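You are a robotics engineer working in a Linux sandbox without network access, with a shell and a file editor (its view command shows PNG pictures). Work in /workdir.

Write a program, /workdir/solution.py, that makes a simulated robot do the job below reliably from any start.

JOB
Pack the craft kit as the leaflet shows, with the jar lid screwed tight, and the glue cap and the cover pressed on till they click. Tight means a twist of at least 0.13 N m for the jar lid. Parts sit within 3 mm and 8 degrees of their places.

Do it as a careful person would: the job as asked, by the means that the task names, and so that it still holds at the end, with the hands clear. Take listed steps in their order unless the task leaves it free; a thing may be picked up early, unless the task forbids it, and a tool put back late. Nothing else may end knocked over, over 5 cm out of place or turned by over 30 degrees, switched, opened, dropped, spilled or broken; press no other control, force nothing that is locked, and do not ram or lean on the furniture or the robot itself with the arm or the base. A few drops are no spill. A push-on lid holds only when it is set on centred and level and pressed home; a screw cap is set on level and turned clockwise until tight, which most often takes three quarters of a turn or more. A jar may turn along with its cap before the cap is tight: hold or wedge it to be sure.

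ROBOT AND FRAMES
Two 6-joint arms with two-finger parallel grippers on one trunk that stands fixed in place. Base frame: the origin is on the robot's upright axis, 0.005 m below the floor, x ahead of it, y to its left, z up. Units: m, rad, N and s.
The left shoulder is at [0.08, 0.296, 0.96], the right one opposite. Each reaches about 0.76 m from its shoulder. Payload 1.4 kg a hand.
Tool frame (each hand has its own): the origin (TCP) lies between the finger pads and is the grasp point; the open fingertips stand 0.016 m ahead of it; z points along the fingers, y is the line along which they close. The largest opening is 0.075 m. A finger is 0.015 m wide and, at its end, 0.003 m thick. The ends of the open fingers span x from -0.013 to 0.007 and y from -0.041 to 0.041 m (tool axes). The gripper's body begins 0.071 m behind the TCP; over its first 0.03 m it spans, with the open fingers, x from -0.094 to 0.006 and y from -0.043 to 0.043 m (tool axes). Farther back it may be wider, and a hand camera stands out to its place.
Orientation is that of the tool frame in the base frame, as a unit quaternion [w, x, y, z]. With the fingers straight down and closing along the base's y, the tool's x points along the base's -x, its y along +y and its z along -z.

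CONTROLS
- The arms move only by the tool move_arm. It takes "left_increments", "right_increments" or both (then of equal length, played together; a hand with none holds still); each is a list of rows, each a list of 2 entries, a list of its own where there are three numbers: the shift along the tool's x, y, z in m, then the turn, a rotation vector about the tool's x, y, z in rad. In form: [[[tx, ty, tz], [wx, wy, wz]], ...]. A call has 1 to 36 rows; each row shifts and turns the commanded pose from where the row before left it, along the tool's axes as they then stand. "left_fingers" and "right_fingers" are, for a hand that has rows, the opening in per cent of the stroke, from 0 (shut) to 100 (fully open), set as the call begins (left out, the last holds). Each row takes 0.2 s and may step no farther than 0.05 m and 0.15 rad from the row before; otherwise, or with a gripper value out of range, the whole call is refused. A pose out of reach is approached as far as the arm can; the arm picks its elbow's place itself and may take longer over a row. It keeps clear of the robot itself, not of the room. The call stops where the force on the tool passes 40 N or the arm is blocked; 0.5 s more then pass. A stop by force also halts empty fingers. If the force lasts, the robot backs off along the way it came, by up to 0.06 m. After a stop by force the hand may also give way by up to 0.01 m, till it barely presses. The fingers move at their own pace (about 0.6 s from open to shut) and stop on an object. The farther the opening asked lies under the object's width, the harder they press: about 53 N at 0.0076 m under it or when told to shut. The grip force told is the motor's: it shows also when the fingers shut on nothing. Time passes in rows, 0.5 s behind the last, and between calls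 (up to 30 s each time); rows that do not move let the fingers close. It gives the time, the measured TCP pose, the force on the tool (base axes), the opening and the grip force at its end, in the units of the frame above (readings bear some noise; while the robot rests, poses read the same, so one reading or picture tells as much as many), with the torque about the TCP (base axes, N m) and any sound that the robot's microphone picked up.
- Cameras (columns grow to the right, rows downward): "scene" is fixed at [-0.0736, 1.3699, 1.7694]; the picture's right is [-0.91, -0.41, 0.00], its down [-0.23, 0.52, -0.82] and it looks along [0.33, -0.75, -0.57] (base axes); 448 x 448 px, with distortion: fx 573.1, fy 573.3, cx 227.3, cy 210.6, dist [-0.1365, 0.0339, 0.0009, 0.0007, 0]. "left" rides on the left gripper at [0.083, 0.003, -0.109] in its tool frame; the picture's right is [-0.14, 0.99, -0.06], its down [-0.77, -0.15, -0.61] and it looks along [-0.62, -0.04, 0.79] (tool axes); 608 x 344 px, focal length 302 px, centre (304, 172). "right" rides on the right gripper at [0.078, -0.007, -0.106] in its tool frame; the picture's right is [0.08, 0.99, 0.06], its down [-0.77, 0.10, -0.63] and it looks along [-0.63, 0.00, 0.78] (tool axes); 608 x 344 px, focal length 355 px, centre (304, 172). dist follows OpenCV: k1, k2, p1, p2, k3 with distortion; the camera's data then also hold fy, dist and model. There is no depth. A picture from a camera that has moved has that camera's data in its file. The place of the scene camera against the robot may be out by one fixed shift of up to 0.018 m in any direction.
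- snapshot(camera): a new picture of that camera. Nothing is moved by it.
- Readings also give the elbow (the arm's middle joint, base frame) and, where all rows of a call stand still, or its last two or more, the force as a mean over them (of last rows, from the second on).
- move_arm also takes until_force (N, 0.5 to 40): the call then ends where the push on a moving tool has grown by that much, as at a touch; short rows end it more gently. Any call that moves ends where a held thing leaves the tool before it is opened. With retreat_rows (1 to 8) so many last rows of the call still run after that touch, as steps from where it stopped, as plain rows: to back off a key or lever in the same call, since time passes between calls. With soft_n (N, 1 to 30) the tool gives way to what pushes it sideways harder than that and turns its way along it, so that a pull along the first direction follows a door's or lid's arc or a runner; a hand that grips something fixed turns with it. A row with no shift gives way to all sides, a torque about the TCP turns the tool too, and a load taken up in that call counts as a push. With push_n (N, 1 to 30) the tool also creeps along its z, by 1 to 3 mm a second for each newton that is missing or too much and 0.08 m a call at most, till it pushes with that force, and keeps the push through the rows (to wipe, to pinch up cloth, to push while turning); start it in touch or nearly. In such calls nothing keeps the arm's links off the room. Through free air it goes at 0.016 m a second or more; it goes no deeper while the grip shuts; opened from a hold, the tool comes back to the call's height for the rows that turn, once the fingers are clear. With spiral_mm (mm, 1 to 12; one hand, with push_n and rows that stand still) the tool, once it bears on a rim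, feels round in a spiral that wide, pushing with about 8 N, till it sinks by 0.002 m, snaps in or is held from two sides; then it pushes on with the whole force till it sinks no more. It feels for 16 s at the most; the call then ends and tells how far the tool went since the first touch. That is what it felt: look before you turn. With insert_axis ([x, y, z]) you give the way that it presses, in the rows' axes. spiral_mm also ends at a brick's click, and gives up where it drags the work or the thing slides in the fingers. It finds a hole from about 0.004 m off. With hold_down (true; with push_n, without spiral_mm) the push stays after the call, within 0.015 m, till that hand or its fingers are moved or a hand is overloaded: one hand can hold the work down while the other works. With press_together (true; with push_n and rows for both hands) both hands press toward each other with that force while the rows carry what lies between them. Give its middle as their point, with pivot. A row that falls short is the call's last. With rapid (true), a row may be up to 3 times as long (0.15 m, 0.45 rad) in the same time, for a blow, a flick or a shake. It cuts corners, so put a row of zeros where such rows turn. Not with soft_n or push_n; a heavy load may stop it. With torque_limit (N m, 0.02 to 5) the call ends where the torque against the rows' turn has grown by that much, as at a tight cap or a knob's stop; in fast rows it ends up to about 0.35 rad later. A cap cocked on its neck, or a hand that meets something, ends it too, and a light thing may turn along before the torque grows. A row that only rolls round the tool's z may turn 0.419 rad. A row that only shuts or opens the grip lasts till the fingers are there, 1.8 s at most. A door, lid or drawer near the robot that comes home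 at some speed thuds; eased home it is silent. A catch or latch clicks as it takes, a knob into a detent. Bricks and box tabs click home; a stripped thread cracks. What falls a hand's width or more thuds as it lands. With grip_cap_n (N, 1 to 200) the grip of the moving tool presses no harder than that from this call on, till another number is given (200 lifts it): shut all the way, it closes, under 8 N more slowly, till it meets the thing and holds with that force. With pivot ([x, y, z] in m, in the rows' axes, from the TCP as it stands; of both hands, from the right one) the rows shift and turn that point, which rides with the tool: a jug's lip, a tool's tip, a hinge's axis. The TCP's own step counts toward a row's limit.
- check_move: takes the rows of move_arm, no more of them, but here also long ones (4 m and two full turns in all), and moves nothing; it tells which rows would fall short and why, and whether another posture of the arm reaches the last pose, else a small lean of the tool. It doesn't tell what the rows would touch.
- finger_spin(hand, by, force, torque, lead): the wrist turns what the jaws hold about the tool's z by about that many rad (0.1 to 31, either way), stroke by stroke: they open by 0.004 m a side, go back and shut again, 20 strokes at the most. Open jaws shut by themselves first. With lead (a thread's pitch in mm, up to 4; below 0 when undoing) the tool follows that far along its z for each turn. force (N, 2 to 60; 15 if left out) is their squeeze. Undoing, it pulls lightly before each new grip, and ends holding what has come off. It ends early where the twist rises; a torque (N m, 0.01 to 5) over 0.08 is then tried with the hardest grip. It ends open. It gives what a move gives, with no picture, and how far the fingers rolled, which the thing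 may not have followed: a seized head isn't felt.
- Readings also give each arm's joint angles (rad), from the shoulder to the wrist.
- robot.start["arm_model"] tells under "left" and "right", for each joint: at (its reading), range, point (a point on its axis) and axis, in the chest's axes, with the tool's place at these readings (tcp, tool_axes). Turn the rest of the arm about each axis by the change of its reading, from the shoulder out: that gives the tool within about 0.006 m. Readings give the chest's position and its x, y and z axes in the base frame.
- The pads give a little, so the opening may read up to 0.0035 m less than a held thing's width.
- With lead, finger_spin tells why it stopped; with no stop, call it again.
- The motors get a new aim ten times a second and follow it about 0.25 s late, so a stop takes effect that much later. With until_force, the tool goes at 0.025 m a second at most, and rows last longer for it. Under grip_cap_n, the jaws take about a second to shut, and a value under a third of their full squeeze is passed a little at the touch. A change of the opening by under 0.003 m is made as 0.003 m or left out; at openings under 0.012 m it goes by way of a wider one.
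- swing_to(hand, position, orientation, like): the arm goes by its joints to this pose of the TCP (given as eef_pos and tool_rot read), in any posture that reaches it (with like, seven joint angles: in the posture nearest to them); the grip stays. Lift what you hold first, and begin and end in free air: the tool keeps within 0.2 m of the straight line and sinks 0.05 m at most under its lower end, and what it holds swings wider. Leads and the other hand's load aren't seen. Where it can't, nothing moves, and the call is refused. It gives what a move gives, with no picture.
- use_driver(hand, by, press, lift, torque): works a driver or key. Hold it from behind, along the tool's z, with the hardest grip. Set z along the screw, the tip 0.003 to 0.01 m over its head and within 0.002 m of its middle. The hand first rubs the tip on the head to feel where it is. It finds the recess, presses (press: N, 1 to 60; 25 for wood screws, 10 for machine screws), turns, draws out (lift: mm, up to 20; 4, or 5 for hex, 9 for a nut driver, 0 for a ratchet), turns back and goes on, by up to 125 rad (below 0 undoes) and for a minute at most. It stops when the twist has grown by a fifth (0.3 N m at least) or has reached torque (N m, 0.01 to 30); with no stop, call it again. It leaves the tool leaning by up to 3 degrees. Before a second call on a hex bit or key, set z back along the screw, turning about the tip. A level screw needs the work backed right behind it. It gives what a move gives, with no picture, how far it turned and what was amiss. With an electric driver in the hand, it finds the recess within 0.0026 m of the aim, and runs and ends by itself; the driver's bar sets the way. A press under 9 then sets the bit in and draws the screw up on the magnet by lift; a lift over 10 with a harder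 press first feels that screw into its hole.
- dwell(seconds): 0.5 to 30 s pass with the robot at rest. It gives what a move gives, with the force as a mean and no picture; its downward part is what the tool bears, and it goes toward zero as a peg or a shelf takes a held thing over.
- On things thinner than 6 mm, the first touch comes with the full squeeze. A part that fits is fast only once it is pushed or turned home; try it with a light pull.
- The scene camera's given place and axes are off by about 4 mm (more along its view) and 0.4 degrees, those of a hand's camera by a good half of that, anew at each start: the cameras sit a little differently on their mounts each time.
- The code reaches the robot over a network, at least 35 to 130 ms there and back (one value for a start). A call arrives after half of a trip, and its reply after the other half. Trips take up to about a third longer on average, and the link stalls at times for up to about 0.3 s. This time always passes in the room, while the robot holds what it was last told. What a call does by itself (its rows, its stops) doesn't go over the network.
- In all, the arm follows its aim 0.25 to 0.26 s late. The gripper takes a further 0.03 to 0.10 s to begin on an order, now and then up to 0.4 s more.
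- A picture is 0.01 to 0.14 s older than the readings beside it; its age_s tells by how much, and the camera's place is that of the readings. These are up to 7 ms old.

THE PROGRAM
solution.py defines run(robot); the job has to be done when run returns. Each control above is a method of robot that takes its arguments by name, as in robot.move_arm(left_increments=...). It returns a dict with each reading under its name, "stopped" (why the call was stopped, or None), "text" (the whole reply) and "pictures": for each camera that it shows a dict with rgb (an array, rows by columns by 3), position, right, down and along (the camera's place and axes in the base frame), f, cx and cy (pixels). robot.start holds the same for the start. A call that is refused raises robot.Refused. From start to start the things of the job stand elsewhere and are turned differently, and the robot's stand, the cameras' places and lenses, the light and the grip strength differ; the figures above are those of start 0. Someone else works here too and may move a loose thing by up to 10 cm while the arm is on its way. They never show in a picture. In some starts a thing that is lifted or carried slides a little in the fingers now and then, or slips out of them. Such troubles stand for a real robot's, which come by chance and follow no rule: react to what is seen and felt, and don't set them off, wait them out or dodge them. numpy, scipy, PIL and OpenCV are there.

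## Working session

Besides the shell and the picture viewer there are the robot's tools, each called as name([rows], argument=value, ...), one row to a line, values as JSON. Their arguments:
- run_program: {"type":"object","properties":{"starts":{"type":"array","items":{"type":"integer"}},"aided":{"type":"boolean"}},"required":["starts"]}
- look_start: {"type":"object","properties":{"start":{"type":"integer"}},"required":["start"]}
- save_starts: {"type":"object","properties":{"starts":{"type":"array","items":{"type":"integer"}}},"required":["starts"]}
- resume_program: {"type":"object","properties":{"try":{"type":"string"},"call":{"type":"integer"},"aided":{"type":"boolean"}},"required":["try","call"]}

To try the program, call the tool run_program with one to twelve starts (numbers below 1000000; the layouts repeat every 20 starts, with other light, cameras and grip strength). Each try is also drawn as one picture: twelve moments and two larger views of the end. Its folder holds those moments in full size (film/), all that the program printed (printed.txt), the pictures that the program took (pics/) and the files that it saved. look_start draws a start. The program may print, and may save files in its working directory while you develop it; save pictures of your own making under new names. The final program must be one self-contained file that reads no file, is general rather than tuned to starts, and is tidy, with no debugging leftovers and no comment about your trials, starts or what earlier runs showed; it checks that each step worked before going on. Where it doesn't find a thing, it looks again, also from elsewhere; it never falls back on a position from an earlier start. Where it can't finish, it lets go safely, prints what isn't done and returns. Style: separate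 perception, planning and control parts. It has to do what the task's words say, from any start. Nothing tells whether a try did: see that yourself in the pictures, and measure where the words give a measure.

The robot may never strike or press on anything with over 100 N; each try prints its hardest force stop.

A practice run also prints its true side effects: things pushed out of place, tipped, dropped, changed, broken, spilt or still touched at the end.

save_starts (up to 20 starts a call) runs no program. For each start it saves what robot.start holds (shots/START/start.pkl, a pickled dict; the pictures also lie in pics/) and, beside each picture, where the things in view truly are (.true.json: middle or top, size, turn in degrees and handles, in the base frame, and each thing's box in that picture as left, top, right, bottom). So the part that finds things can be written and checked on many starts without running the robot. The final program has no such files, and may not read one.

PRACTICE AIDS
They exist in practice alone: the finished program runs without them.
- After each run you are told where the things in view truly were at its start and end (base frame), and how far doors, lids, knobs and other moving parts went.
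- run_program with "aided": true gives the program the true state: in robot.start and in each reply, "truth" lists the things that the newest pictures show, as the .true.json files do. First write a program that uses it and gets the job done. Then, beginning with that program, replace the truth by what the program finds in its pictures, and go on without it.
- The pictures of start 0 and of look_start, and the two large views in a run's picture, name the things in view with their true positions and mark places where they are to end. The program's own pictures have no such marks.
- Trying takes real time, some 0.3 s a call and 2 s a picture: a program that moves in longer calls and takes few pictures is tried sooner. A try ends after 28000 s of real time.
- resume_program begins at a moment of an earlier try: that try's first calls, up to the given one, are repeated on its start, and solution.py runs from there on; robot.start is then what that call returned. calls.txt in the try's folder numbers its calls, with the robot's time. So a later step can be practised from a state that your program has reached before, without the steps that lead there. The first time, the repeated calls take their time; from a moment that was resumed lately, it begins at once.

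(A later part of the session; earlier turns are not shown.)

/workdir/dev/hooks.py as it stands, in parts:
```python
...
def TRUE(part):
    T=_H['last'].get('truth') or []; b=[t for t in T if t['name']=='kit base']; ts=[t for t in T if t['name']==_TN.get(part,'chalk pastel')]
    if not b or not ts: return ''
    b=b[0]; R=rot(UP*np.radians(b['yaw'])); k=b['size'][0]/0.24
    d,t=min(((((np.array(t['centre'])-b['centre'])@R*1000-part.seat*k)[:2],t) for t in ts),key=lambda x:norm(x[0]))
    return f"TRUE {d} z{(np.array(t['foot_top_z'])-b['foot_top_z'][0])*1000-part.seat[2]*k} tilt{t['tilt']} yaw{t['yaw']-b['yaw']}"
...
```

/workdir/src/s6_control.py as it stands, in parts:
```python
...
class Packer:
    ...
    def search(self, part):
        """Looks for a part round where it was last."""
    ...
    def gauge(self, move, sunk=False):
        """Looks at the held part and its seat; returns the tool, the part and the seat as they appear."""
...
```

```bash
cd /workdir/dev; cat show.py | head -40; python show.py 031_start150 112 113 -113 -114
```

```text
# show.py run pic... : pictures with the fits drawn in
from models import *
import sys
d=glob.glob(f'/workdir/runs/{sys.argv[1]}*')[0]; F=[]; f=open(d+'/fits.pkl','rb'); N={p.name:p for p in PARTS+[BASE]}
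try:
    while 1: F.append(pickle.load(f))
except EOFError: pass
ims=[]; ids=sys.argv[2:]; k=1.5 if len(ids) in(1,2,4) else 1
for i in map(int,ids):
    s=pickle.load(open(f'{d}/v{abs(i):03d}.pkl','rb')); s['pic']['rgb']=cv2.imdecode(s['pic']['rgb'],1); v=View(s['pic'],s['st'],s['cam'])
    im=cv2.resize(s['pic']['rgb'][:,:,::-1],None,fx=k,fy=k,interpolation=cv2.INTER_CUBIC)
    for j,n,p,size in F:
        if j==i: draw(v,N[n].shape,size,v.camera@p,im,k,(0,0,255) if n=='base' else (255,0,0))
    im=im[::-1,::-1].copy(); cv2.putText(im,str(i),(4,16),0,.6,(0,0,255),2); ims.append(im)
c=len(ids) if len(ids)<3 else 2 if k>1 else 3
while len(ims)%c: ims.append(ims[0]*0)
cv2.imwrite('/workdir/v/a.png',np.vstack([np.hstack(ims[i:i+c]) for i in range(0,len(ims),c)]))
```

View /workdir/v/a.png

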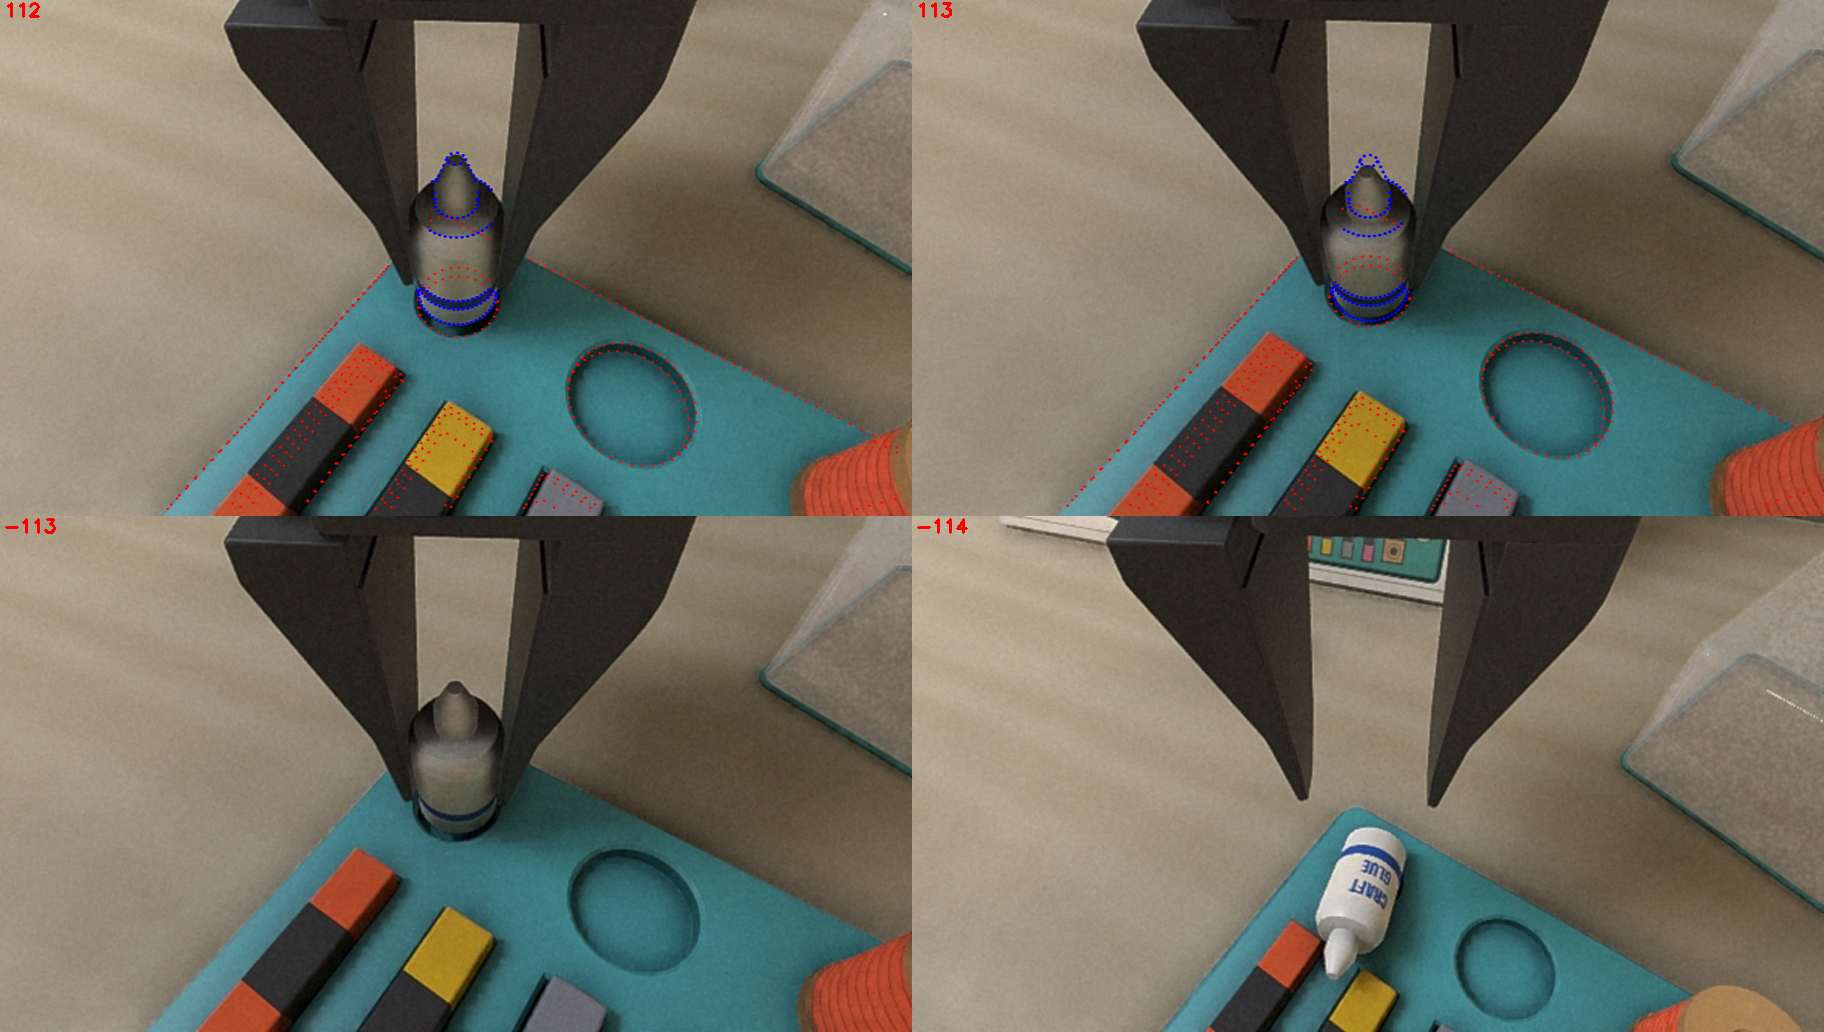

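```bash
cd /workdir/dev; cat > t_sunk.py <<'E'
import re,glob,numpy as np
rows=[]
for d in sorted(glob.glob('/workdir/runs/0[23]*_start*')):
    if int(d.split('/')[-1][:3])<24: continue
    try: L=open(d+'/log.txt').read().split('\n')
    except: continue
    z=None;zg=None;h=None;name=None;F=None;q=None;qg=None;ch=None
    for l in L:
        m=re.search(r'#\d+ move \w n\d+ t[\d.]+ \[(.*?)\] F \[(.*?)\]',l)
        if m: z=float(m[1].split()[2]);F=float(m[2].split()[2])
        m=re.search(r'fit \d+ (.*?) q([\d.]+).*\[(.*?)\]',l)
        if m and m[1]!='base': name=m[1];q=float(m[2]);ch=m[3]
        m=re.search(r'gauge(S?) \[(.*?)\] TRUE \[(.*?)\] z\[(.*?)\] tilt(\d+)',l)
        if m:
            g=list(map(float,m[2].split()))
            if m[1]: rows.append((d[-12:],name,round(h-(zg-z),1),g[2],float(m[4].split()[0]),int(m[5]),F,qg,q,' '.join(ch.split())))
            else: h=g[2];zg=z;qg=q
import collections
by=collections.defaultdict(list)
for r in rows: by[r[1].split()[-1]].append(r)
for k,v in by.items():
    a=np.array([r[2:9] for r in v]); print(k,len(v),'kin',np.percentile(a[:,0],[0,5,50,95,100]).round(1),'vis',np.percentile(a[:,1],[0,5,50,95,100]).round(1),'true',np.percentile(a[:,2],[0,50,95,100]).round(1),'F',np.percentile(a[:,4],[5,50,95,100]).round(1),'dq',np.percentile(a[:,6]-a[:,5],[0,5,50]).round(2))
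    med=np.median(a,0)
    for r in v:
        if r[4]>med[2]+2 or r[5]>3 or r[2]>med[0]+2.5: print('    ',*r)
E
python t_sunk.py
```

```text
chalk 204 kin [-1.6 -1.1  0.   3.6  5.1] vis [-1.1 -0.4  0.7  5.8  9.4] true [-0.7  0.6  5.5  7.4] F [ 1.4  5.6 12.1 18. ] dq [-0.19 -0.07 -0.01]
     024_start103 orange chalk 1.8 3.5 3.5 0 14.1 0.84 0.83 0. -0. -0.1 -0. 0.1 -0.
     024_start103 orange chalk 1.8 3.5 3.5 0 9.1 0.84 0.83 0.1 -0.1 -0.2 -0. 0. -0.1
     024_start103 orange chalk 2.8 3.7 3.5 0 13.1 0.82 0.85 0. -0.1 -0.1 -0.1 0. -0.1
     024_start103 orange chalk 2.2 3.8 3.5 0 10.3 0.87 0.85 -0.1 -0. 0. -0.1 -0. 0.
     024_start103 yellow chalk 2.3 3.8 0.5 6 6.9 0.85 0.85 0.1 -0. -0.1 -0.1 -0.1 0.
     024_start103 grey chalk 4.4 5.7 6.5 2 12.1 0.83 0.82 0.7 0.1 -0.4 -0. 0.1 0.3
     024_start103 pink chalk 4.1 5.8 4.5 1 7.0 0.8 0.8 -0.1 -0. 0.1 -0.1 -0. -0.1
     024_start103 pink chalk 2.7 3.6 2.5 2 9.0 0.81 0.81 -0.1 0. 0.2 -0.1 0. 0.2
     024_start103 pink chalk 1.7 4.7 1.5 4 5.8 0.8 0.85 -0.1 -0. 0.1 -0.1 0.1 0.
     024_start107 yellow chalk 1.5 2.6 3.3 0 9.1 0.81 0.8 -0.1 0.3 0. 0.2 0.1 0.4
     024_start107 yellow chalk 4.4 7.1 6.3 2 6.1 0.81 0.83 -0.3 0.2 0.7 0.2 0. 0.
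     024_start107 yellow chalk 4.0 6.2 6.3 3 8.7 0.83 0.81 0.2 0.2 0. -0. 0.1 0.3
     024_start107 pink chalk 1.2 2.7 3.3 0 5.8 0.8 0.79 0.1 0.1 -0.2 0.1 -0. 0.1
     024_start107 pink chalk 2.1 2.9 3.3 1 11.1 0.8 0.79 0. 0.1 -0. 0.1 0. 0.1
     024_start107 pink chalk 2.4 9.4 2.3 5 5.3 0.8 0.72 -3.3 -0.2 5. 0.1 -0.1 0.1
     024_start107 pink chalk 2.6 5.0 1.3 5 7.7 0.82 0.68 0.4 0.2 1.1 -0. 0.1 0.
     024_start114 orange chalk 1.2 2.1 3.2 1 7.0 0.86 0.85 -0. 0. 0.1 -0. 0. 0.1
     025_start101 pink chalk 5.1 6.6 6.5 4 13.4 0.67 0.65 0.1 -2. -0.7 0. 0. -0.1
     025_start101 pink chalk 4.8 6.7 6.5 3 10.8 0.68 0.67 0. -1.9 -0.7 -0. 0. -0.1
     025_start101 pink chalk 4.9 6.7 6.5 3 14.3 0.69 0.67 0. -1.9 -0.7 -0. 0. -0.1
     028_start113 grey chalk 4.3 6.3 5.7 1 9.8 0.75 0.77 -0.4 -0. 0.7 0.2 -0. 0.2
     028_start113 grey chalk 4.3 7.3 4.7 3 15.6 0.71 0.69 -0.8 0.1 1.4 0.1 -0.1 0.9
     028_start113 grey chalk 4.7 6.5 5.7 3 18.0 0.63 0.77 0.9 0.1 -0.7 -0.1 -0. -0.4
     028_start113 grey chalk 2.6 4.1 5.7 2 12.7 0.75 0.82 0.2 -0. -0.1 0. -0.1 -0.2
     028_start113 pink chalk 2.7 5.4 5.7 1 9.3 0.75 0.82 -0.3 -0.2 1. 0. 0.1 1.
     029_start122 orange chalk 2.5 3.2 -0.5 5 11.2 0.84 0.65 0.7 -0.1 -0.6 -0. -0. 0.
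     029_start146 grey chalk 0.2 2.1 -0.3 4 7.3 0.86 0.69 0.8 -0.6 -0.5 0. 0. -0.
     031_start151 yellow chalk 1.2 1.8 3.0 0 7.7 0.85 0.84 0.1 0. -0.2 -0. -0. 0.
     031_start153 orange chalk 2.3 3.5 3.7 0 1.7 0.86 0.87 0. 0. -0.1 0. -0. -0.
     031_start153 pink chalk 1.0 4.5 -0.3 6 7.9 0.87 0.7 -0.1 -0.1 2.4 -0. 0.1 0.
     031_start157 orange chalk 1.0 2.4 3.3 0 5.2 0.83 0.82 -0.1 -0. -0.3 -0. 0. 0.
     031_start159 pink chalk 3.8 7.0 7.4 1 16.6 0.8 0.82 -0.4 -0.1 0.3 -0. 0.1 -0.
stamp 44 kin [-1.5 -1.3 -0.4  1.2  1.5] vis [-0.9 -0.6  0.7  2.4  4. ] true [-0.5  0.3  2.5  2.5] F [ 0.7  4.   8.4 12.3] dq [-0.1  -0.08 -0.01]
     024_start102 stamp 1.2 2.2 2.5 0 12.3 0.74 0.74 0.9 -0. -0.5 0. 0.1 -0.1
     024_start103 stamp 1.3 2.5 2.5 2 4.8 0.73 0.7 0.7 -0. -0.4 0.1 -0. -0.2
     024_start103 stamp 1.5 2.4 2.5 2 3.3 0.73 0.73 0.7 -0. -0.4 0.1 -0. -0.2
     025_start101 stamp 1.0 2.0 2.5 0 1.4 0.81 0.8 0. 0. 0. 0. -0. 0.1
     029_start122 stamp 0.5 4.0 0.5 4 11.4 0.76 0.66 -4.3 0.4 3.1 -0. -0.2 0.
spool 45 kin [-1.2 -1.1 -0.4  8.  19.2] vis [-0.3 -0.2  0.5  9.4 21.8] true [-0.6  0.2  7.7 19.2] F [ 1.1  3.8  9.6 17.9] dq [-0.46 -0.07 -0.03]
     029_start146 spool 9.5 11.4 9.2 17 15.1 0.75 0.29 2.4 -3. -2. 0. 0. 0.
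     029_start146 spool 19.2 21.8 19.2 6 10.2 0.63 0.65 0.1 -0.1 0. -0.1 -0.1 0.
     031_start159 spool 10.5 13.4 9.6 24 17.9 0.74 0.28 1.8 -1.7 -1.7 0.1 0.1 0.
roll 42 kin [-1.2 -1.1 -0.4  0.3  0.4] vis [-0.3 -0.1  0.2  0.7  0.9] true [-0.6  0.1  0.6  0.7] F [2.5 5.7 7.7 9.6] dq [-0.08 -0.06 -0.  ]
bottle 41 kin [-0.9 -0.6 -0.1  0.7  3.9] vis [-0.2 -0.1  0.5  1.2  1.7] true [-0.7  0.2  0.6  3.3] F [ 1.3  4.9  7.8 11. ] dq [-0.25 -0.1  -0.03]
     031_start150 glue bottle 3.9 1.7 3.3 7 7.3 0.81 0.56 3.2 0.9 -3.8 -0. 0. 0.
jar 39 kin [-1.1 -1.  -0.2  0.5  0.9] vis [-0.1  0.   0.7  1.7  2.9] true [-0.8  0.2  0.6  0.6] F [ 0.4  3.5  6.8 10.3] dq [-0.13 -0.11 -0.05]
cap 38 kin [-0.4 -0.2  0.7  1.5  3.1] vis [0.6 0.8 1.5 2.4 3.7] true [0.9 1.7 2.6 3.5] F [0.5 3.6 7.4 7.8] dq [-0.15 -0.13 -0.03]
     031_start157 glue cap 0.9 0.7 2.2 5 0.4 0.84 0.7 -0. -0.3 0.2 -0. 0. 0.
     031_start158 glue cap -0.0 1.0 3.5 5 1.1 0.81 0.78 -0.2 0.2 0.4 -0. -0. 0.
lid 39 kin [2.8 3.  3.8 6.2 6.5] vis [3.5 3.7 4.4 7.5 8.3] true [2.7 3.9 7.4 7.9] F [0.3 3.6 6.8 8.1] dq [-0.05 -0.02  0.  ]
     025_start101 jar lid 6.2 7.5 7.4 3 6.7 0.74 0.74 0. 0. -0. -0. 0. 0.
     025_start105 jar lid 6.1 7.5 7.9 0 4.6 0.7 0.72 -0. -0. 0. 0. -0. 0.
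     028_start111 jar lid 6.2 8.3 7.2 2 6.4 0.8 0.75 -0.3 -0.1 0.7 0.1 -0.1 0.
     029_start121 jar lid 6.5 7.6 7.4 1 7.2 0.74 0.77 -0.1 -0.1 0.2 0. -0. -0.
     031_start151 jar lid 5.0 5.6 6.2 2 1.7 0.75 0.76 -0.1 -0.1 0.1 -0. 0. -0.
cover 35 kin [0.6 0.9 1.9 2.8 3.2] vis [0.6 1.7 2.3 3.1 4.9] true [0.6 1.6 1.8 2.6] F [1.4 4.3 7.7 8.9] dq [0. 0. 0.]
```

```bash
cd /workdir/dev; ./ctx 031_start150 '800,850' 'bottle' | cut -c1-220; echo; ./ctx 031_start159 '462,500' 'spool'
```

```text
 #365 move l n11 t539.9 [ 244.4 272.9 1040.2] F [ 0.2 -1.4 -0.5] Mz -0.03 o 0.02 
 #366 move r n7 t542.4 [ 270.6 -300.2 1002.6] F [0.4 0.5 0.1] Mz -0.02 o 0.0016 
 #368 move r n8 t544.7 [ 192.5 -264.5 1003.2] F [1.8 0.3 0.3] Mz -0.02 o 0.0016 
 #370 move r n11 t547.5 [ 260.2 -236.7 1002.9] F [-2.8 -0.1 -0.1] Mz 0.02 o 0.0016 
 #372 move r n9 t550.0 [ 311.9 -247.9 1004.8] F [0.4 0.1 0.3] Mz 0.04 o 0.0016 
 #374 move r n9 t552.5 [ 398.1 -181. 1000.6] F [-3.2 -1.7 -1.6] Mz 0.04 o 0.0016 
 #376 move r n8 t554.8 [ 350.9 -12.1 1004.9] F [-2.1 -1.2 -1.4] Mz -0.01 o 0.0016 
 #378 move r n10 t557.5 [ 399.1 -205.8 1003.1] F [2.1 0.9 0.1] Mz -0.05 o 0.0016 
 #380 move r n12 t560.5 [357.5 -65.5 974.3] F [-3.7 -2.6 -1.8] Mz -0.01 o 0.0016 
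 FIND {'glue bottle': [500.0, -177.0]}
MOVE @381 glue bottle seat right lean0 w26 cost0.0 [ 499.7 -177.3] [ 510.3 -180.2] cpu90
 #382 move r n9 t566.6 [ 494.9 -172.8 845.4] F [-4. -1.7 -0.5] Mz 0.06 o 0.0406 
 fit 153 glue bottle q0.43 c0.25 sh1.00 n188 [ 0.5 -4.5 -0.2 0. 1.4 -0. ]
SETBACK the glue bottle isn't where it was
 #384 move r n2 t567.9 [ 494.9 -172.8 845.4] F [-3.3 -1.3 -0.3] Mz 0.02 o 0.0406 
 #385 move r n8 t570.1 [ 495.4 -173.3 885.2] F [-0.1 -0.6 -2. ] Mz 0.06 o 0.0406 
 #386 move r n11 t573.5 [ 466.9 -181.7 938.3] F [-5.2 -1.5 -0.5] Mz 0.04 o 0.0029 
 fit 154 glue bottle q0.46 c0.10 sh1.00 n167 [ 0.5 1. 0.9 -0.7 -2.7 0. ]
 fit 154 glue bottle q0.44 c0.09 sh1.00 n169 [-0.6 1.2 -0. 0. -0. -0. ]
CRASH Traceback (most recent call last):
 File "hooks", line 78, in run
 File "hooks", line 75, in MAIN
 File "solution.py", line 1995, in pack
 self.step(undone[0])
 ~~~~~~~~~^^^^^^^^^^^
 File "solution.py", line 1981, in step
 move = self.planner.next_move(part)
 File "solution.py", line 1518, in next_move
 return self.toward_seat(part)
 ~~~~~~~~~~~~~~~~^^^^^^
 File "solution.py", line 1414, in toward_seat
 picks = self.table_of(part, self.scene.loose[part])
 ~~~~~~~~~~~~~~~~^^^^^^
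KeyError: <<run_path>.Part object at 0x7f204997e8b0>

END ['glitter jar', 'glue cap', 'jar lid', 'cover'] cpu91

 fit 78 spool q0.74 c0.03 sh0.68 n117 [-0.1 0. 0. -0. -0. -0. ]
 gauge [ 0.4 0.7 26.6 0.1 -0.2 -0. ] TRUE [1.5 0.3] z[25.6 66.6] tilt0 yaw135.0
 #211 move l n14 t317.3 [434.5 8.6 806.1] F [-2.6 3.8 17.9] Mz -0.03 o 0.0317 
 fit 79 spool q0.35 c0.17 sh0.67 n115 [-1.2 0.7 5.2 -1.7 -2. -0. ]
 fit 79 spool q0.35 c0.17 sh0.67 n115 [-1.2 0.7 5.2 -1.7 -2. -0. ]
 gaugeS [ 9. -7.6 13.4 -1.7 -2.4 -0. ] TRUE [7. 3.6] z[ 9.6 62.6] tilt24 yaw130.0
 #213 move l n5 t319.3 [437.6 6.6 808.5] F [-3.8 2.8 2.7] Mz 0.01 o 0.0317 
 #214 move l n8 t321.4 [440.4 5.1 834.9] F [-0.3 1.8 -2.5] Mz -0.01 o 0.0317 
 fit 80 spool q0.33 c0.01 sh0.68 n115 [-1.4 1.8 1.7 0.8 0.9 0. ]
 fit 80 spool q0.33 c0.01 sh0.68 n115 [-1.4 1.8 1.7 0.8 0.9 0. ]
SETBACK lost sight of the spool or its seat
 #216 move l n7 t324.1 [439.7 5.1 863.6] F [-0.1 -1.1 -1.8] Mz -0.01 o 0.0317 
 #217 move l n10 t326.8 [579.7 10.2 805.4] F [ 3.1 -1. 0.6] Mz -0.04 o 0.0317 
 fit 81 spool q0.40 c0.02 sh0.69 n117 [ 3.9 -1.6 4.5 -1.2 -2.4 -0. ]
 fit 81 spool q0.40 c0.02 sh0.69 n117 [ 3.9 -1.6 4.5 -1.2 -2.4 -0. ]
```

```bash
cd /workdir; cat src/s5_plan.py
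```

```text
# ======================================================================================
# Planning
# ======================================================================================

DOWN = np.diag([-1.0, 1.0, -1.0])
PAD = np.array([-0.003, 0, 0.009])
TIP_CORNERS = np.array([[0.0053, 0, TIP], [-0.0066, 0, TIP]])
LEANS = np.array([-0.6, -0.45, -0.3, -0.15, 0, 0.12, 0.24, 0.36, 0.48, 0.6, 0.7, 0.78, 0.86, 1])
SURVEY = np.array([(0, 0.2, 0.99, 0.3, 0), (0.3, 0.2, 0.99, 0, 0), (0.15, 0.27, 0.99, 0, 0.8), (0, 0.27, 0.99, 0.15, 1.2),
                   (0.15, 0.34, 0.99, 0.15, 1.95), (0.6, 0.42, 0.99, 0, 1.95), (0.15, 0.34, 0.99, 0.3, 0.8),
                   (0.6, 0.42, 0.96, 0.1, 0.3)])
SHELF = (upright(0.05, 0, 0.805), (0.255, 0.86, 0), 0.064)

# Balls (x, y, z, radius; mm, tool frame) that enclose a finger, measured from its pad, and the rest of the hand.
FINGER_BALLS = np.array([(2, 1, 13, 3), (-4, 1, 13, 3), (1, 2, 3, 5), (-12, 2, 3, 5), (0, 4, -10, 6), (-22, 4, -10, 6),
                         (-2, 7, -25, 9), (-17, 7, -25, 9), (-32, 7, -25, 9), (-5, 11, -45, 14), (-26, 11, -45, 14),
                         (-48, 11, -45, 14)]) * MM
HAND_BALLS = np.array([(x, y, -74, 17) for x in (-6, -32, -58, -82) for y in (-44, -15, 15, 44)] +
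                      [(-44, 0, -110, 42), (-44, 0, -166, 45), (15, 0, -112, 14), (45, 0, -110, 14)]) * MM
CAMERA, CAMERA_RADIUS = np.array([0.08, 0, -0.107]), 0.021
FIELD_OF_VIEW = np.array([0.88, 0.49])  # tangents of the half angles
LINE_OF_SIGHT = np.outer([0.2, 0.4, 0.6, 0.8], CAMERA)


def tool_axes(heading, lean=0.0, roll=0.0):
    """Fingers down, the camera behind them as seen along the heading, the fingertips leant forward."""
    return turns(2, heading) @ turns(1, -lean) @ DOWN @ turns(2, roll)


def posture(hand, inward, reach, height, lean, roll):
    """Joints from the arm's turn toward the middle, the wrist's reach and the tool's height, lean and roll."""
    axes = tool_axes(inward * INWARD[hand], lean, roll * INWARD[hand])
    place = ROOT[hand] + turns(2, inward * INWARD[hand]) @ [reach, 0, 0] + axes @ [TCP_OFFSET, 0, HAND + WRIST]
    return np.clip(backward(hand, frame((*place[:2], height), axes)), *JOINT_LIMITS)


def parked(hand):
    return posture(hand, 0.15, 0.17, 1.04, 0.25, 0)


def hull_planes(points):
    """Rows (nx, ny, d) such that the largest n.p + d is about the distance outside the points' convex hull."""
    return ConvexHull(np.asarray(points)[:, :2]).equations


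def beyond(planes, points):
    return (points[..., :2] @ planes[:, :2].T + planes[:, 2]).max(-1)


def carried(poses, points):
    """The points in each of an array of poses."""
    return points @ np.swapaxes(poses[..., :3, :3], -1, -2) + poses[..., None, :3, 3]


def moved(poses, shifts):
    return frames(poses[..., :3, 3] + shifts, poses[..., :3, :3])


class Move(NamedTuple):
    """Takes a part from start to goal. grasp is the tool's pose in the part.

    Kinds: seat, relay (to a resting place), slide (the base), drag (with the fingertips on top), screw.
    """

    cost: float
    part: Part
    hand: str
    hold: Hold | None
    grasp: np.ndarray
    start: np.ndarray
    goal: np.ndarray
    kind: str


class Space:
    """Tells how much room an arm has, and finds ways through it."""

    def __init__(self, scene):
        self.scene = scene
        self.footprints = np.zeros((0, 3))
        self.table_planes = self.open_planes = None

    def learn(self):
        """The table surely reaches as far as things have been seen on it, and no wall stands between them."""
        rims = [apply(pose, part.shape.rim * self.scene.size) for part, pose in self.scene.poses().items()]
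        self.footprints = np.vstack([self.footprints, *rims])
        self.table_planes = hull_planes(self.footprints)
        self.open_planes = hull_planes(np.vstack([self.footprints, spots((-0.2, 0.17), (-0.42, 0.42), 0)]))

    def obstacles(self, poses):
        """Upright prisms (pose, outline, height) for the things at these poses."""
        size, prisms = self.scene.size, [SHELF]
        for part, pose in poses.items():
            pieces = [((0, 0), part.shape.outline, {BASE: 17, COVER: 81}.get(part, part.shape.height))]
            if part is BASE:
                pieces += [(SPOOL.seat[:2], disc(4), 41), (ROLL.seat[:2], disc(11.3), 29)]
            if part is COVER:
                pieces += [((0, 0), (70, 16, 0), 101.5)]
            prisms += [(pose @ frame(np.r_[at, 0] * size), np.multiply(outline, size), height * size)
                       for at, outline, height in pieces]
        return prisms

    def balls(self, hand, joints, opening, load=np.zeros((0, 3))):
        """Centres and radii of balls round the fingers, the hand, what it holds, and the arm."""
        calibration = self.scene.calibration
        finger = FINGER_BALLS + [0, opening / 2, 0, 0]
        camera = np.r_[calibration.mounts.get(hand, frame(CAMERA))[:3, 3], CAMERA_RADIUS]
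        own = np.vstack([finger, finger * [1, -1, 1, 1], HAND_BALLS, camera, np.c_[load, np.zeros(len(load))]])
        _, elbow, pitch, wrist = np.moveaxis(forward(hand, joints)[1], -2, 0)
        ahead = np.cross(unit(wrist - pitch), turns(2, joints[..., 0])[..., 1])
        arm = np.stack([wrist + 0.068 * ahead] + [pitch + t * (elbow - pitch) for t in (0, 0.25, 0.5, 0.75, 1)], -2)
        centres = np.concatenate([carried(calibration.tool_at(hand, joints), own[:, :3]), arm], -2)
        return centres, np.r_[own[:, 3], 0.04, [0.048] * 5]

    @staticmethod
    def clearance(centres, radii, prisms):
        gaps = np.full(centres.shape[:-1], 1.0)
        for pose, outline, height in prisms:
            near = centres[..., 2] - radii < pose[2, 3] + height + 0.03
            x, y, z = apply(inverse(pose), centres[near]).T
            side, top = outline_distance(x, y, *outline), np.maximum(z - height, -z)
            gaps[near] = np.minimum(gaps[near], np.where((side > 0) & (top > 0), np.hypot(side, top),
                                                         np.maximum(side, top)))
        return (gaps - radii).min(-1)

    def arm_clearance(self, hand, centres, radii):
        """Room to the other arm, which waits parked."""
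        other = HANDS[hand == "left"]
        there, sizes = self.balls(other, parked(other), 0.03)
        there, sizes, big = there[sizes > 0.02], sizes[sizes > 0.02] + 0.035, radii > 0.02
        return (norm(centres[..., big, None, :] - there) - radii[big, None] - sizes).min((-1, -2))

    def trespass(self, centres, radii):
        """A cost for reaching past the things, where a wall or the leaflet (which leans back) may stand."""
        if self.open_planes is None:
            return np.zeros(centres.shape[:-2])
        past = beyond(self.open_planes, centres) + radii - 0.015
        low = past - 0.5 * (centres[..., 2] - self.scene.calibration.table)
        return 15 * np.maximum(past.max(-1), 0) + 80 * np.maximum(low.max(-1), 0)

    def raised(self, hand, joints, height):
        tool = self.scene.calibration.tool_at(hand, joints)
        if tool[2, 3] >= height:
            return joints
        off_shelf = shifted(tool, (max(0.25 - tool[0, 3], 0), 0, height - tool[2, 3]))
        return limited(self.scene.calibration.joints_for(hand, off_shelf), min(joints[2], 0.4))

    def route(self, hand, start, end, opening, load=np.zeros((0, 3))):
        """Postures from start to end along the lowest way that keeps clear, and how short of room that is."""
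        prisms, table, ways = self.obstacles(self.scene.poses()), self.scene.calibration.table, []
        prisms += [(frame(place), disc(0.1 + part.shape.outline[0] / 2 * MM), part.shape.height * MM)
                   for part, place in self.scene.lost.items() if part in self.scene.missing() and part is not self.scene.held]
        for height, fold in itertools.product(np.arange(0.08, 0.31, 0.03), (0, 0.25, 0.5)):
            a, b = (self.raised(hand, joints, table + height) for joints in (start, end))
            middle = self.raised(hand, (a + b) / 2 + fold * np.array([0, -1, 1, 0, 0, 0]), table + height)
            path = np.vstack([np.linspace(p, q, 10) for p, q in itertools.pairwise([start, a, middle, b, end])])
            centres, radii = self.balls(hand, path, opening, load)
            room = np.min([self.clearance(centres, radii, prisms), self.arm_clearance(hand, centres, radii),
                           (centres[..., 2] - radii).min(-1) - table], 0)
            gone = np.r_[0, np.cumsum(norm(np.diff(centres[:, 0], axis=0)))]
            need = np.minimum(np.minimum(room[0] + 0.15 * gone, room[-1] + 0.15 * (gone[-1] - gone)) - 0.003, 0.025)
            short = max((need - room).max(), 0)
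            ways.append((300 * short + gone[-1] + height + self.trespass(centres, radii).max(), short, path))
        _, short, path = min(ways, key=lambda way: way[0])
        return path, short


class Planner:
    """Chooses which hand takes a part, how, and by way of which resting place."""

    def __init__(self, scene, space):
        self.scene, self.space = scene, space
        self.failures, self.rounds = [], 0

    def lookouts(self):
        """Hands and postures from which the whole table shows; each round has somewhat different ones."""
        shift = np.array([0.08, 0.025, -0.015, 0, 0.4]) * np.sin(2.1 * self.rounds)
        self.rounds += 1
        return [(hand, posture(hand, *(station + np.r_[abs(shift[0]), shift[1:]]))) for hand in HANDS for station in SURVEY]

    def lookouts_on(self, place, count=3):
        """Hands and postures from which this place shows well, each from another side."""
        calibration, ranked, chosen = self.scene.calibration, [], []
        for hand in HANDS:
            joints = np.array([posture(hand, inward, reach, calibration.table + 0.19, lean, roll) for inward, reach, lean, roll
                               in itertools.product(np.arange(-0.2, 0.9, 0.2), (0.24, 0.32, 0.4, 0.45), (0, 0.15),
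                                                    np.arange(-1.8, 1.9, 0.45))])
            cameras = calibration.tool_at(hand, joints) @ calibration.mounts[hand]
            x, y, z = np.einsum("ni,nij->jn", place - cameras[:, :3, 3], cameras[:, :3, :3])
            centres, radii = self.space.balls(hand, joints, 0)
            behind_fingers = (np.abs(x) < 0.17 * z) & (y > -0.2 * z)
            cost = np.hypot(np.arctan2(x, z) / 2, np.arctan2(y, z) + 0.24) + 2 * np.abs(z - 0.3) + 0.2 * behind_fingers
            cost += self.space.trespass(centres, radii) + 9 * (self.space.arm_clearance(hand, centres, radii) < 0.02)
            ranked += zip(cost, [hand] * len(cost), joints, cameras[:, :3, 3])
        for _, hand, joints, eye in sorted(ranked, key=lambda entry: entry[0]):
            if len(chosen) < count and all(norm(eye - other) > 0.08 for *_, other in chosen):
                chosen.append((hand, joints, eye))
        return [(hand, joints) for hand, joints, _ in chosen]

    def opening(self, hold):
        return min((hold.width + hold.room) * self.scene.size, FULL_OPENING)

    def standoff(self, part, hold, tools):
        """The shift from a grasp to where the fingers are over the part and the camera sees it."""
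        way = unit(0.4 * UP - tools[..., :3, 2])
        top = 30 if part is BASE else part.shape.height
        return way / way[..., 2:] * ((top - hold.height) * self.scene.size + 0.015)

    def grasps(self, part, hold):
        headings = np.arange(0, 2 * np.pi, np.pi / 8) if hold.across is None else [hold.across - np.pi / 2]
        headings, leans = (a.ravel() for a in np.meshgrid(headings, LEANS))
        axes = tool_axes(headings, leans)
        places = np.r_[hold.at, 0] * self.scene.size - axes @ PAD
        places[:, 2] = hold.height * self.scene.size - (axes[:, 2] @ TIP_CORNERS.T).min(1)
        return frames(places, axes), leans

    def effort(self, hand, tools, shifts, opening, part, pose, others):
        """What it costs to stand at each tool pose on the part, and at its shifts; infinite where that can't be."""
        space = self.space
        joints = self.scene.calibration.joints_for(hand, np.stack([tools] + [moved(tools, s) for s in shifts], -3))
        slack = np.minimum(joints - JOINT_LIMITS[0] - [0, 0, 0.15, 0, 0, 0], JOINT_LIMITS[1] - joints).min(-2)
        able, cost = (slack > 0.03).all(-1), np.full(tools.shape[:-2], np.inf)
        if able.any():
            joints, slack = joints[able], slack[able]
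            centres, radii = space.balls(hand, joints, opening)
            fingers, things = np.arange(len(radii)) < 2 * len(FINGER_BALLS), space.obstacles(others)
            body, sizes = centres[..., ~fingers, :], radii[~fingers]
            rooms = np.min([space.clearance(body, sizes, things),
                            space.clearance(centres[..., fingers, :], radii[fingers], things),
                            space.clearance(body, sizes, space.obstacles({part: pose})),
                            space.arm_clearance(hand, centres, radii),
                            (body[..., 2] - sizes).min(-1) - self.scene.calibration.table], 2)
            strain = np.maximum(0.2 - slack, 0).sum(1) + np.square(joints[:, 0, 4:]) @ [0.8, 0.05]
            tight = 60 * np.maximum(0.008 - rooms.min(0), 0) + 80 * np.maximum(0.012 - rooms[0], 0)
            tight[rooms.min(0) <= 0] = np.inf
            veiled = space.clearance(carried(tools[able], LINE_OF_SIGHT), 0.004, things) < 0
            cost[able] = strain + tight + veiled + space.trespass(centres, radii).max(1)
        for failed_hand, tool in self.failures:
            alike = (norm((tools - tool)[..., :3, 3]) < 0.03) & (norm((tools - tool)[..., :3, 0]) < 0.45)
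            cost += 0.6 * alike * (failed_hand == hand)
        return cost

    def blindness(self, hand, tools, base):
        """A cost for tool poses from which little of the base shows."""
        points = apply(base, spots(range(-110, 111, 20), range(-66, 67, 22), 17) * self.scene.size)
        seen = carried(np.linalg.inv(tools @ self.scene.calibration.mounts[hand]), points)
        share = (np.abs(seen[..., :2]) < FIELD_OF_VIEW * seen[..., 2:]).all(-1).mean(-1)
        return np.where(share > 0.05, 8 * np.maximum(0.2 - share, 0), np.inf)

    def options(self, hand, part, hold, pose, others, final=False):
        """For each grasp: its least cost over the part's like-looking turns, and the pose so turned."""
        grasps, leans = self.grasps(part, hold)
        variants = pose @ frames(0, turns(2, np.arange(0, 6.28, part.period or np.pi / 12)))
        tools = variants[None] @ grasps[:, None]
        shifts = [self.standoff(part, hold, tools), UP * (0.075 if part is COVER and final else 0.028)]
        cost = self.effort(hand, tools, shifts, self.opening(hold) - 0.008 * final, part, pose, others)
        if final:
            cost += self.blindness(hand, moved(tools, shifts[1]), pose @ frame(-part.seat * self.scene.size))
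        most = {LID: 0, CAP: 0.25, COVER: 0.7}.get(part, 0.5) if final else np.inf
        lean_cost = np.where(np.abs(leans) > most, np.inf, (1.5 if final else 0.3) * leans**2 - np.minimum(leans, 0))
        lean_cost += 5 * np.maximum(leans - (0.5 if final else 0.86), 0)
        return cost.min(1) + lean_cost + hold.handicap * (1 if final else 0.25), variants[cost.argmin(1)]

    def _others(self, part, on_base=False):
        under = (BASE, CARRIER.get(part)) if on_base else ()
        return {other: pose for other, pose in self.scene.poses().items() if other is not part and other not in under}

    def table_of(self, part, pose, final=False, others=None):
        others = self._others(part, self.scene.on_base(pose)) if others is None else others
        holds = [BY_THE_ROLL] if part is BASE and ROLL in self.scene.seated else part.holds
        return {(hand, hold): self.options(hand, part, hold, pose, others, final)
                for hand in HANDS for hold in holds if norm((pose[:3, 3] - ROOT[hand])[:2]) < 0.8}

    def link(self, part, picks, puts, final=False):
        """The cheapest move that two tables of options have in common, if any."""
        best = None
        for hand, hold in (key for key in picks if key in puts):
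            cost = picks[hand, hold][0] + puts[hand, hold][0]
            k = cost.argmin()
            if cost[k] < (best.cost if best else np.inf):
                best = Move(cost[k], part, hand, hold, self.grasps(part, hold)[0][k], picks[hand, hold][1][k],
                            puts[hand, hold][1][k], "seat" if final else "slide" if part is BASE else "relay")
        return best

    def resting_places(self, part, base, keep_clear):
        """Free poses on the table, the handiest first, each with a cost."""
        scene, start = self.scene, self.scene.loose[part]
        places = table_grid(WORK_AREA, 0.025, scene.calibration.table).reshape(-1, 3)
        places = places[(beyond(self.space.table_planes, places) < 0) & (places[:, 0] > 0.27)]
        steps = yaw_of(start) + np.arange(0, part.period - 0.01 if part.period else 0.1, np.pi / 6)
        places, yaws = np.repeat(places, len(steps), 0), np.tile(steps, len(places))
        rims = posed(np.vstack([part.shape.rim, part.shape.rim / 2]) * scene.size, places, yaws)
        room = self.space.clearance(rims, 0.0, self.space.obstacles(self._others(part)))
        if keep_clear is not None:
            room = np.minimum(room, beyond(keep_clear, rims).min(1) - 0.005)
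        reach = {hand: norm((places - ROOT[hand])[:, :2]) for hand in HANDS}
        cost = 1.2 * norm(places - start[:3, 3]) + 12 * np.maximum(0.045 - room, 0)
        cost += 0.1 * np.abs(wrap(yaws - yaw_of(start), part.period or 1))
        for end, weight in ((start, 1.5), (scene.seat(part, base), 5)):
            cost += weight * np.min([np.maximum(np.maximum(reach[hand], norm((end[:3, 3] - ROOT[hand])[:2])), 0.43) +
                                     np.maximum(0.3 - reach[hand], 0) + 0.3 * np.maximum(reach[hand] - 0.43, 0) - 0.43
                                     for hand in HANDS], 0)
        cost[(room < 0.018) | (beyond(self.space.table_planes, rims).max(1) > 0.005)] = np.inf
        while cost.min(initial=np.inf) < np.inf:
            k = cost.argmin()
            yield cost[k], upright(*places[k], yaws[k])
            cost[(norm(places - places[k]) < 0.04) & (yaws == yaws[k])] = np.inf

    def relay(self, part, picks, puts, base=None, keep_clear=None):
        """The first move of the cheapest way to the seat that leads over one resting place or several."""
        places, rests, best = self.resting_places(part, base, keep_clear), [], None
        for count, good_enough in ((12, 2.5), (24, 3.5), (90, 0)):
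            rests += [(0.8 + 0.5 * cost, self.table_of(part, pose)) for cost, pose in itertools.islice(places, count)]
            to_go = collections.defaultdict(lambda: np.inf, {key: cost for key, (cost, _) in puts.items()})
            for _ in range(3):
                tolls = [toll + min([(cost + to_go[key]).min() for key, (cost, _) in rest.items()] +
                                    [np.inf if keep_clear is None else 5]) for toll, rest in rests]
                for toll, (_, rest) in zip(tolls, rests):
                    to_go.update({key: np.minimum(to_go[key], cost + toll) for key, (cost, _) in rest.items()})
            for toll, (_, rest) in zip(tolls, rests):
                move = self.link(part, picks, rest)
                if move and move.cost + toll < (best.cost if best else np.inf):
                    best = move._replace(cost=move.cost + toll)
            if best and best.cost < good_enough:
                break
        return best

    def touches(self, part, start, ahead):
        """Where the fingertips may bear on a part to draw it ahead, each with a cost.

        They catch best just past an edge. On the flat top they slip, and near its front they would tip the part.
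        """
        size, height, places = self.scene.size, part.shape.height, []
        if part is BASE:
            return [(apply(start, np.r_[other.seat[:2], 16] * size), 0) for other in (STAMP, BOTTLE, JAR)]
        backs = -np.sign(ahead @ start[:3, :2]) * start[:3, :2] if part.period else -ahead[:, None]
        for back, width in zip(backs.T, (HANDLE if part is COVER else part.shape).outline):
            places += [(start[:3, 3] + (UP * height + (width / 2 + past) * back) * size, cost)
                       for past, cost in ((7, 0), (4, 0.5), (-2, 1.4), (-10, 1.5), (-18, 1.7), (-24, 2.2))
                       if back @ ahead < -0.5 and (past > 0 or width + past > 0.85 * height)]
        return places

    def drag(self, part, others=None):
        """The cheapest way to draw a part into easier reach with the closed fingertips on top of it."""
        scene, moves = self.scene, []
        start, others = scene.poses()[part], self._others(part) if others is None else others
        swing, lean, roll = (a.ravel() for a in np.meshgrid([-0.3, -0.15, 0, 0.15, 0.3], np.arange(-0.8, 1.15, 0.08),
                                                            [-1.9, -1.5, -0.8, 0, 0.8, 1.5, 1.9]))
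        for hand in HANDS:
            away = (start[:3, 3] - ROOT[hand]) * [1, 1, 0]
            ahead = unit(away) * np.sign(0.3 - norm(away))
            axes = tool_axes(np.arctan2(away[1], away[0]) + swing, lean, roll)
            corners = np.einsum("nij,nj->ni", axes, TIP_CORNERS[(axes[:, 2] @ TIP_CORNERS.T).argmin(1)])
            for (touch, risk), angle, length in itertools.product(self.touches(part, start, ahead),
                                                                  (0, -0.4, 0.4, -0.8, 0.8), (0.08, 0.05, 0.03)):
                pull, tools = length * rot(UP * angle) @ ahead, frames(touch - corners, axes)
                rims = apply(start, part.shape.rim * scene.size) + np.linspace(0.3, 1, 5)[:, None, None] * pull
                if (self.space.clearance(rims, 0.0, self.space.obstacles(others)).min() < 0.012 or
                        beyond(self.space.table_planes, rims).max() > 0.02):
                    continue
                cost = self.effort(hand, tools, [UP * 0.025, pull], 0, part, start, others)
                cost += risk * (0.6 + 10 * length) + np.abs(lean) + 0.1 * np.abs(roll) + abs(angle) - 10 * length
                if cost.min() < np.inf:
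                    moves.append(Move(5 + cost.min(), part, hand, None, inverse(start) @ tools[cost.argmin()], start,
                                      shifted(start, pull), "drag"))
        return min(moves, key=lambda move: move.cost, default=None)

    def toward_seat(self, part):
        """The next move that gets the part to its seat, or nearer to that."""
        picks = self.table_of(part, self.scene.loose[part])
        puts = self.table_of(part, self.scene.seat(part), True)
        hides_the_kit = part is COVER and not self.scene.flat(self.scene.loose[part])
        moves = [None if hides_the_kit else self.link(part, picks, puts, True)]
        if not moves[0] or moves[0].cost > 1.2:
            moves.append(self.link(part, picks, picks) and self.relay(part, picks, puts))
        distance = min(norm((self.scene.loose[part][:3, 3] - ROOT[hand])[:2]) for hand in HANDS)
        if all(not move or move.cost > 6 for move in moves) and not 0.22 < distance < 0.5 and part not in (BOTTLE, JAR):
            moves.append(self.drag(part))
        return min(filter(None, moves), key=lambda move: move.cost, default=None) or self.make_room(part)

    def out_of_the_way(self, part, keep_clear, base=None):
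        puts = self.table_of(part, self.scene.seat(part, base), True, {})
        return self.relay(part, self.table_of(part, self.scene.loose[part]), puts, base, keep_clear)

    def make_room(self, part):
        """Moves a neighbour away that keeps the hands from the part."""
        pose = self.scene.poses()[part]
        for other in sorted(self.scene.loose, key=lambda other: norm((self.scene.loose[other] - pose)[:3, 3])):
            rest = {p: at for p, at in self._others(part).items() if p is not other}
            picks = self.table_of(part, pose, others=rest)
            wish = other is not part and (self.link(part, picks, picks) or self.drag(part, rest))
            if wish:
                palm = apply(wish.start @ wish.grasp, np.vstack([HAND_BALLS[:, :3], CAMERA]))
                move = self.out_of_the_way(other, hull_planes(np.vstack([palm, pose[:3, 3] + ring(0.04, 0)])))
                if move:
                    return move
        return None

    def workable(self, base):
        """Whether a hand could seat every part that is still to go in, with the base at this pose."""
        return all(any(np.isfinite(cost).any() for cost, _ in
                       self.table_of(part, self.scene.seat(part, base), True, {}).values())
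                   for part in PARTS[::-1] if part not in self.scene.seated)

    def swept(self, goal):
        return hull_planes(np.vstack([self.scene.hull(BASE, pose) for pose in (self.scene.calibration.base, goal)]))

    def in_the_way(self, planes):
        return [part for part, pose in self.scene.loose.items()
                if beyond(planes, self.scene.hull(part, pose)).min() < 0.011]

    def base_goal(self):
        """The pose for the base that brings its seats within easy reach for the least shifting of things."""
        scene, start, ranked = self.scene, self.scene.calibration.base, []
        parts = [part for part in PARTS if part not in scene.seated]
        roots = np.array([ROOT[hand][:2] for hand in HANDS])[:, None]
        fetch = norm(np.array([scene.loose.get(part, start)[:2, 3] for part in parts]) - roots)
        for dx, dy, turn in itertools.product(np.arange(-0.3, 0.05, 0.02), np.arange(-0.24, 0.25, 0.02),
                                              (0, -0.22, 0.22, -0.45, 0.45)):
            goal = nudged(start, np.r_[dx, dy, 0, UP * turn])
            rim = apply(goal, BASE.shape.rim * scene.size)
            reach = norm(apply(goal, np.array([part.seat for part in parts]) * scene.size)[:, :2] - roots)
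            if rim[:, 0].min() < 0.25 or (LID in parts and reach[:, parts.index(LID)].min() > 0.44):
                continue
            leans = np.maximum(np.stack([np.maximum(reach, fetch), reach]) - 0.45, 0).min(1) / 0.22
            cost = np.minimum(np.where(leans[0] < 0.48, 2 * leans[0]**2, 9), 1 + 2 * leans[1]**2).sum()
            cost += 40 * max(reach[fetch[:, -1].argmin(), -1] - 0.47, 0)  # the cover is too big to hand over
            cost += 100 * max(beyond(self.space.table_planes, rim).max() - 0.015, 0)
            cost += sum(3 if part is COVER else 1 for part in self.in_the_way(self.swept(goal)))
            ranked.append((cost + 4 * np.hypot(dx, dy) + abs(turn) + 0.6 * (norm([dx, dy, turn]) > 0.01), goal))
        ranked.sort(key=lambda entry: entry[0])
        return next((goal for _, goal in ranked[:80] if self.workable(shifted(goal, (0.01, 0, 0)))), None)

    def toward_base_goal(self, goal):
        """The next move that gets the base to its goal: things in its way go first."""
        planes, start = self.swept(goal), self.scene.calibration.base
        blockers = self.in_the_way(planes)
        for part in sorted(blockers, key=lambda part: -part.shape.outline[1]):
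            move = self.out_of_the_way(part, planes, goal)
            if move:
                return move
        if blockers:
            return None
        picks = self.table_of(BASE, start, others={p: at for p, at in self._others(BASE).items()
                                                   if p is not ROLL or p in self.scene.loose})
        for share in (1, 0.5):
            puts = self.table_of(BASE, nudged(start, share * twist_between(start, goal)), others=self.scene.loose)
            move = self.link(BASE, picks, puts)
            if move:
                return move
        return self.drag(BASE) or self.make_room(BASE)

    def stroke(self):
        """The longest and easiest clockwise stroke on the jar's lid."""
        seat, hold, step, moves = self.scene.seat(LID), LID.holds[0]._replace(height=4), np.pi / 12, []
        grasp = self.grasps(LID, hold)[0][LEANS == 0][0]
        poses = seat @ frames(0, turns(2, -step * np.arange(33)))
        for hand in HANDS:
            cost = self.effort(hand, poses @ grasp, [UP * 0.03], self.opening(hold), LID, seat, self._others(LID, True))
            moves += [Move(cost[k:k + n + 1].max() - n * step, LID, hand, hold, grasp, poses[k], poses[k + n], "screw")
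                      for k in range(24) for n in range(2, 9)]
        return min((move for move in moves if move.cost < np.inf), key=lambda move: move.cost, default=None)

    def next_move(self, part):
        """What to do next for this part. The base is brought within easy reach first."""
        scene, base = self.scene, self.scene.calibration.base
        if part is LID and part in scene.seated:
            return self.stroke() or self.drag(BASE)
        if not scene.seated or not self.workable(base):
            goal = self.base_goal()
            move = goal is not None and not np.allclose(goal, base) and self.toward_base_goal(goal)
            if move:
                return move
        return self.toward_seat(part)
```

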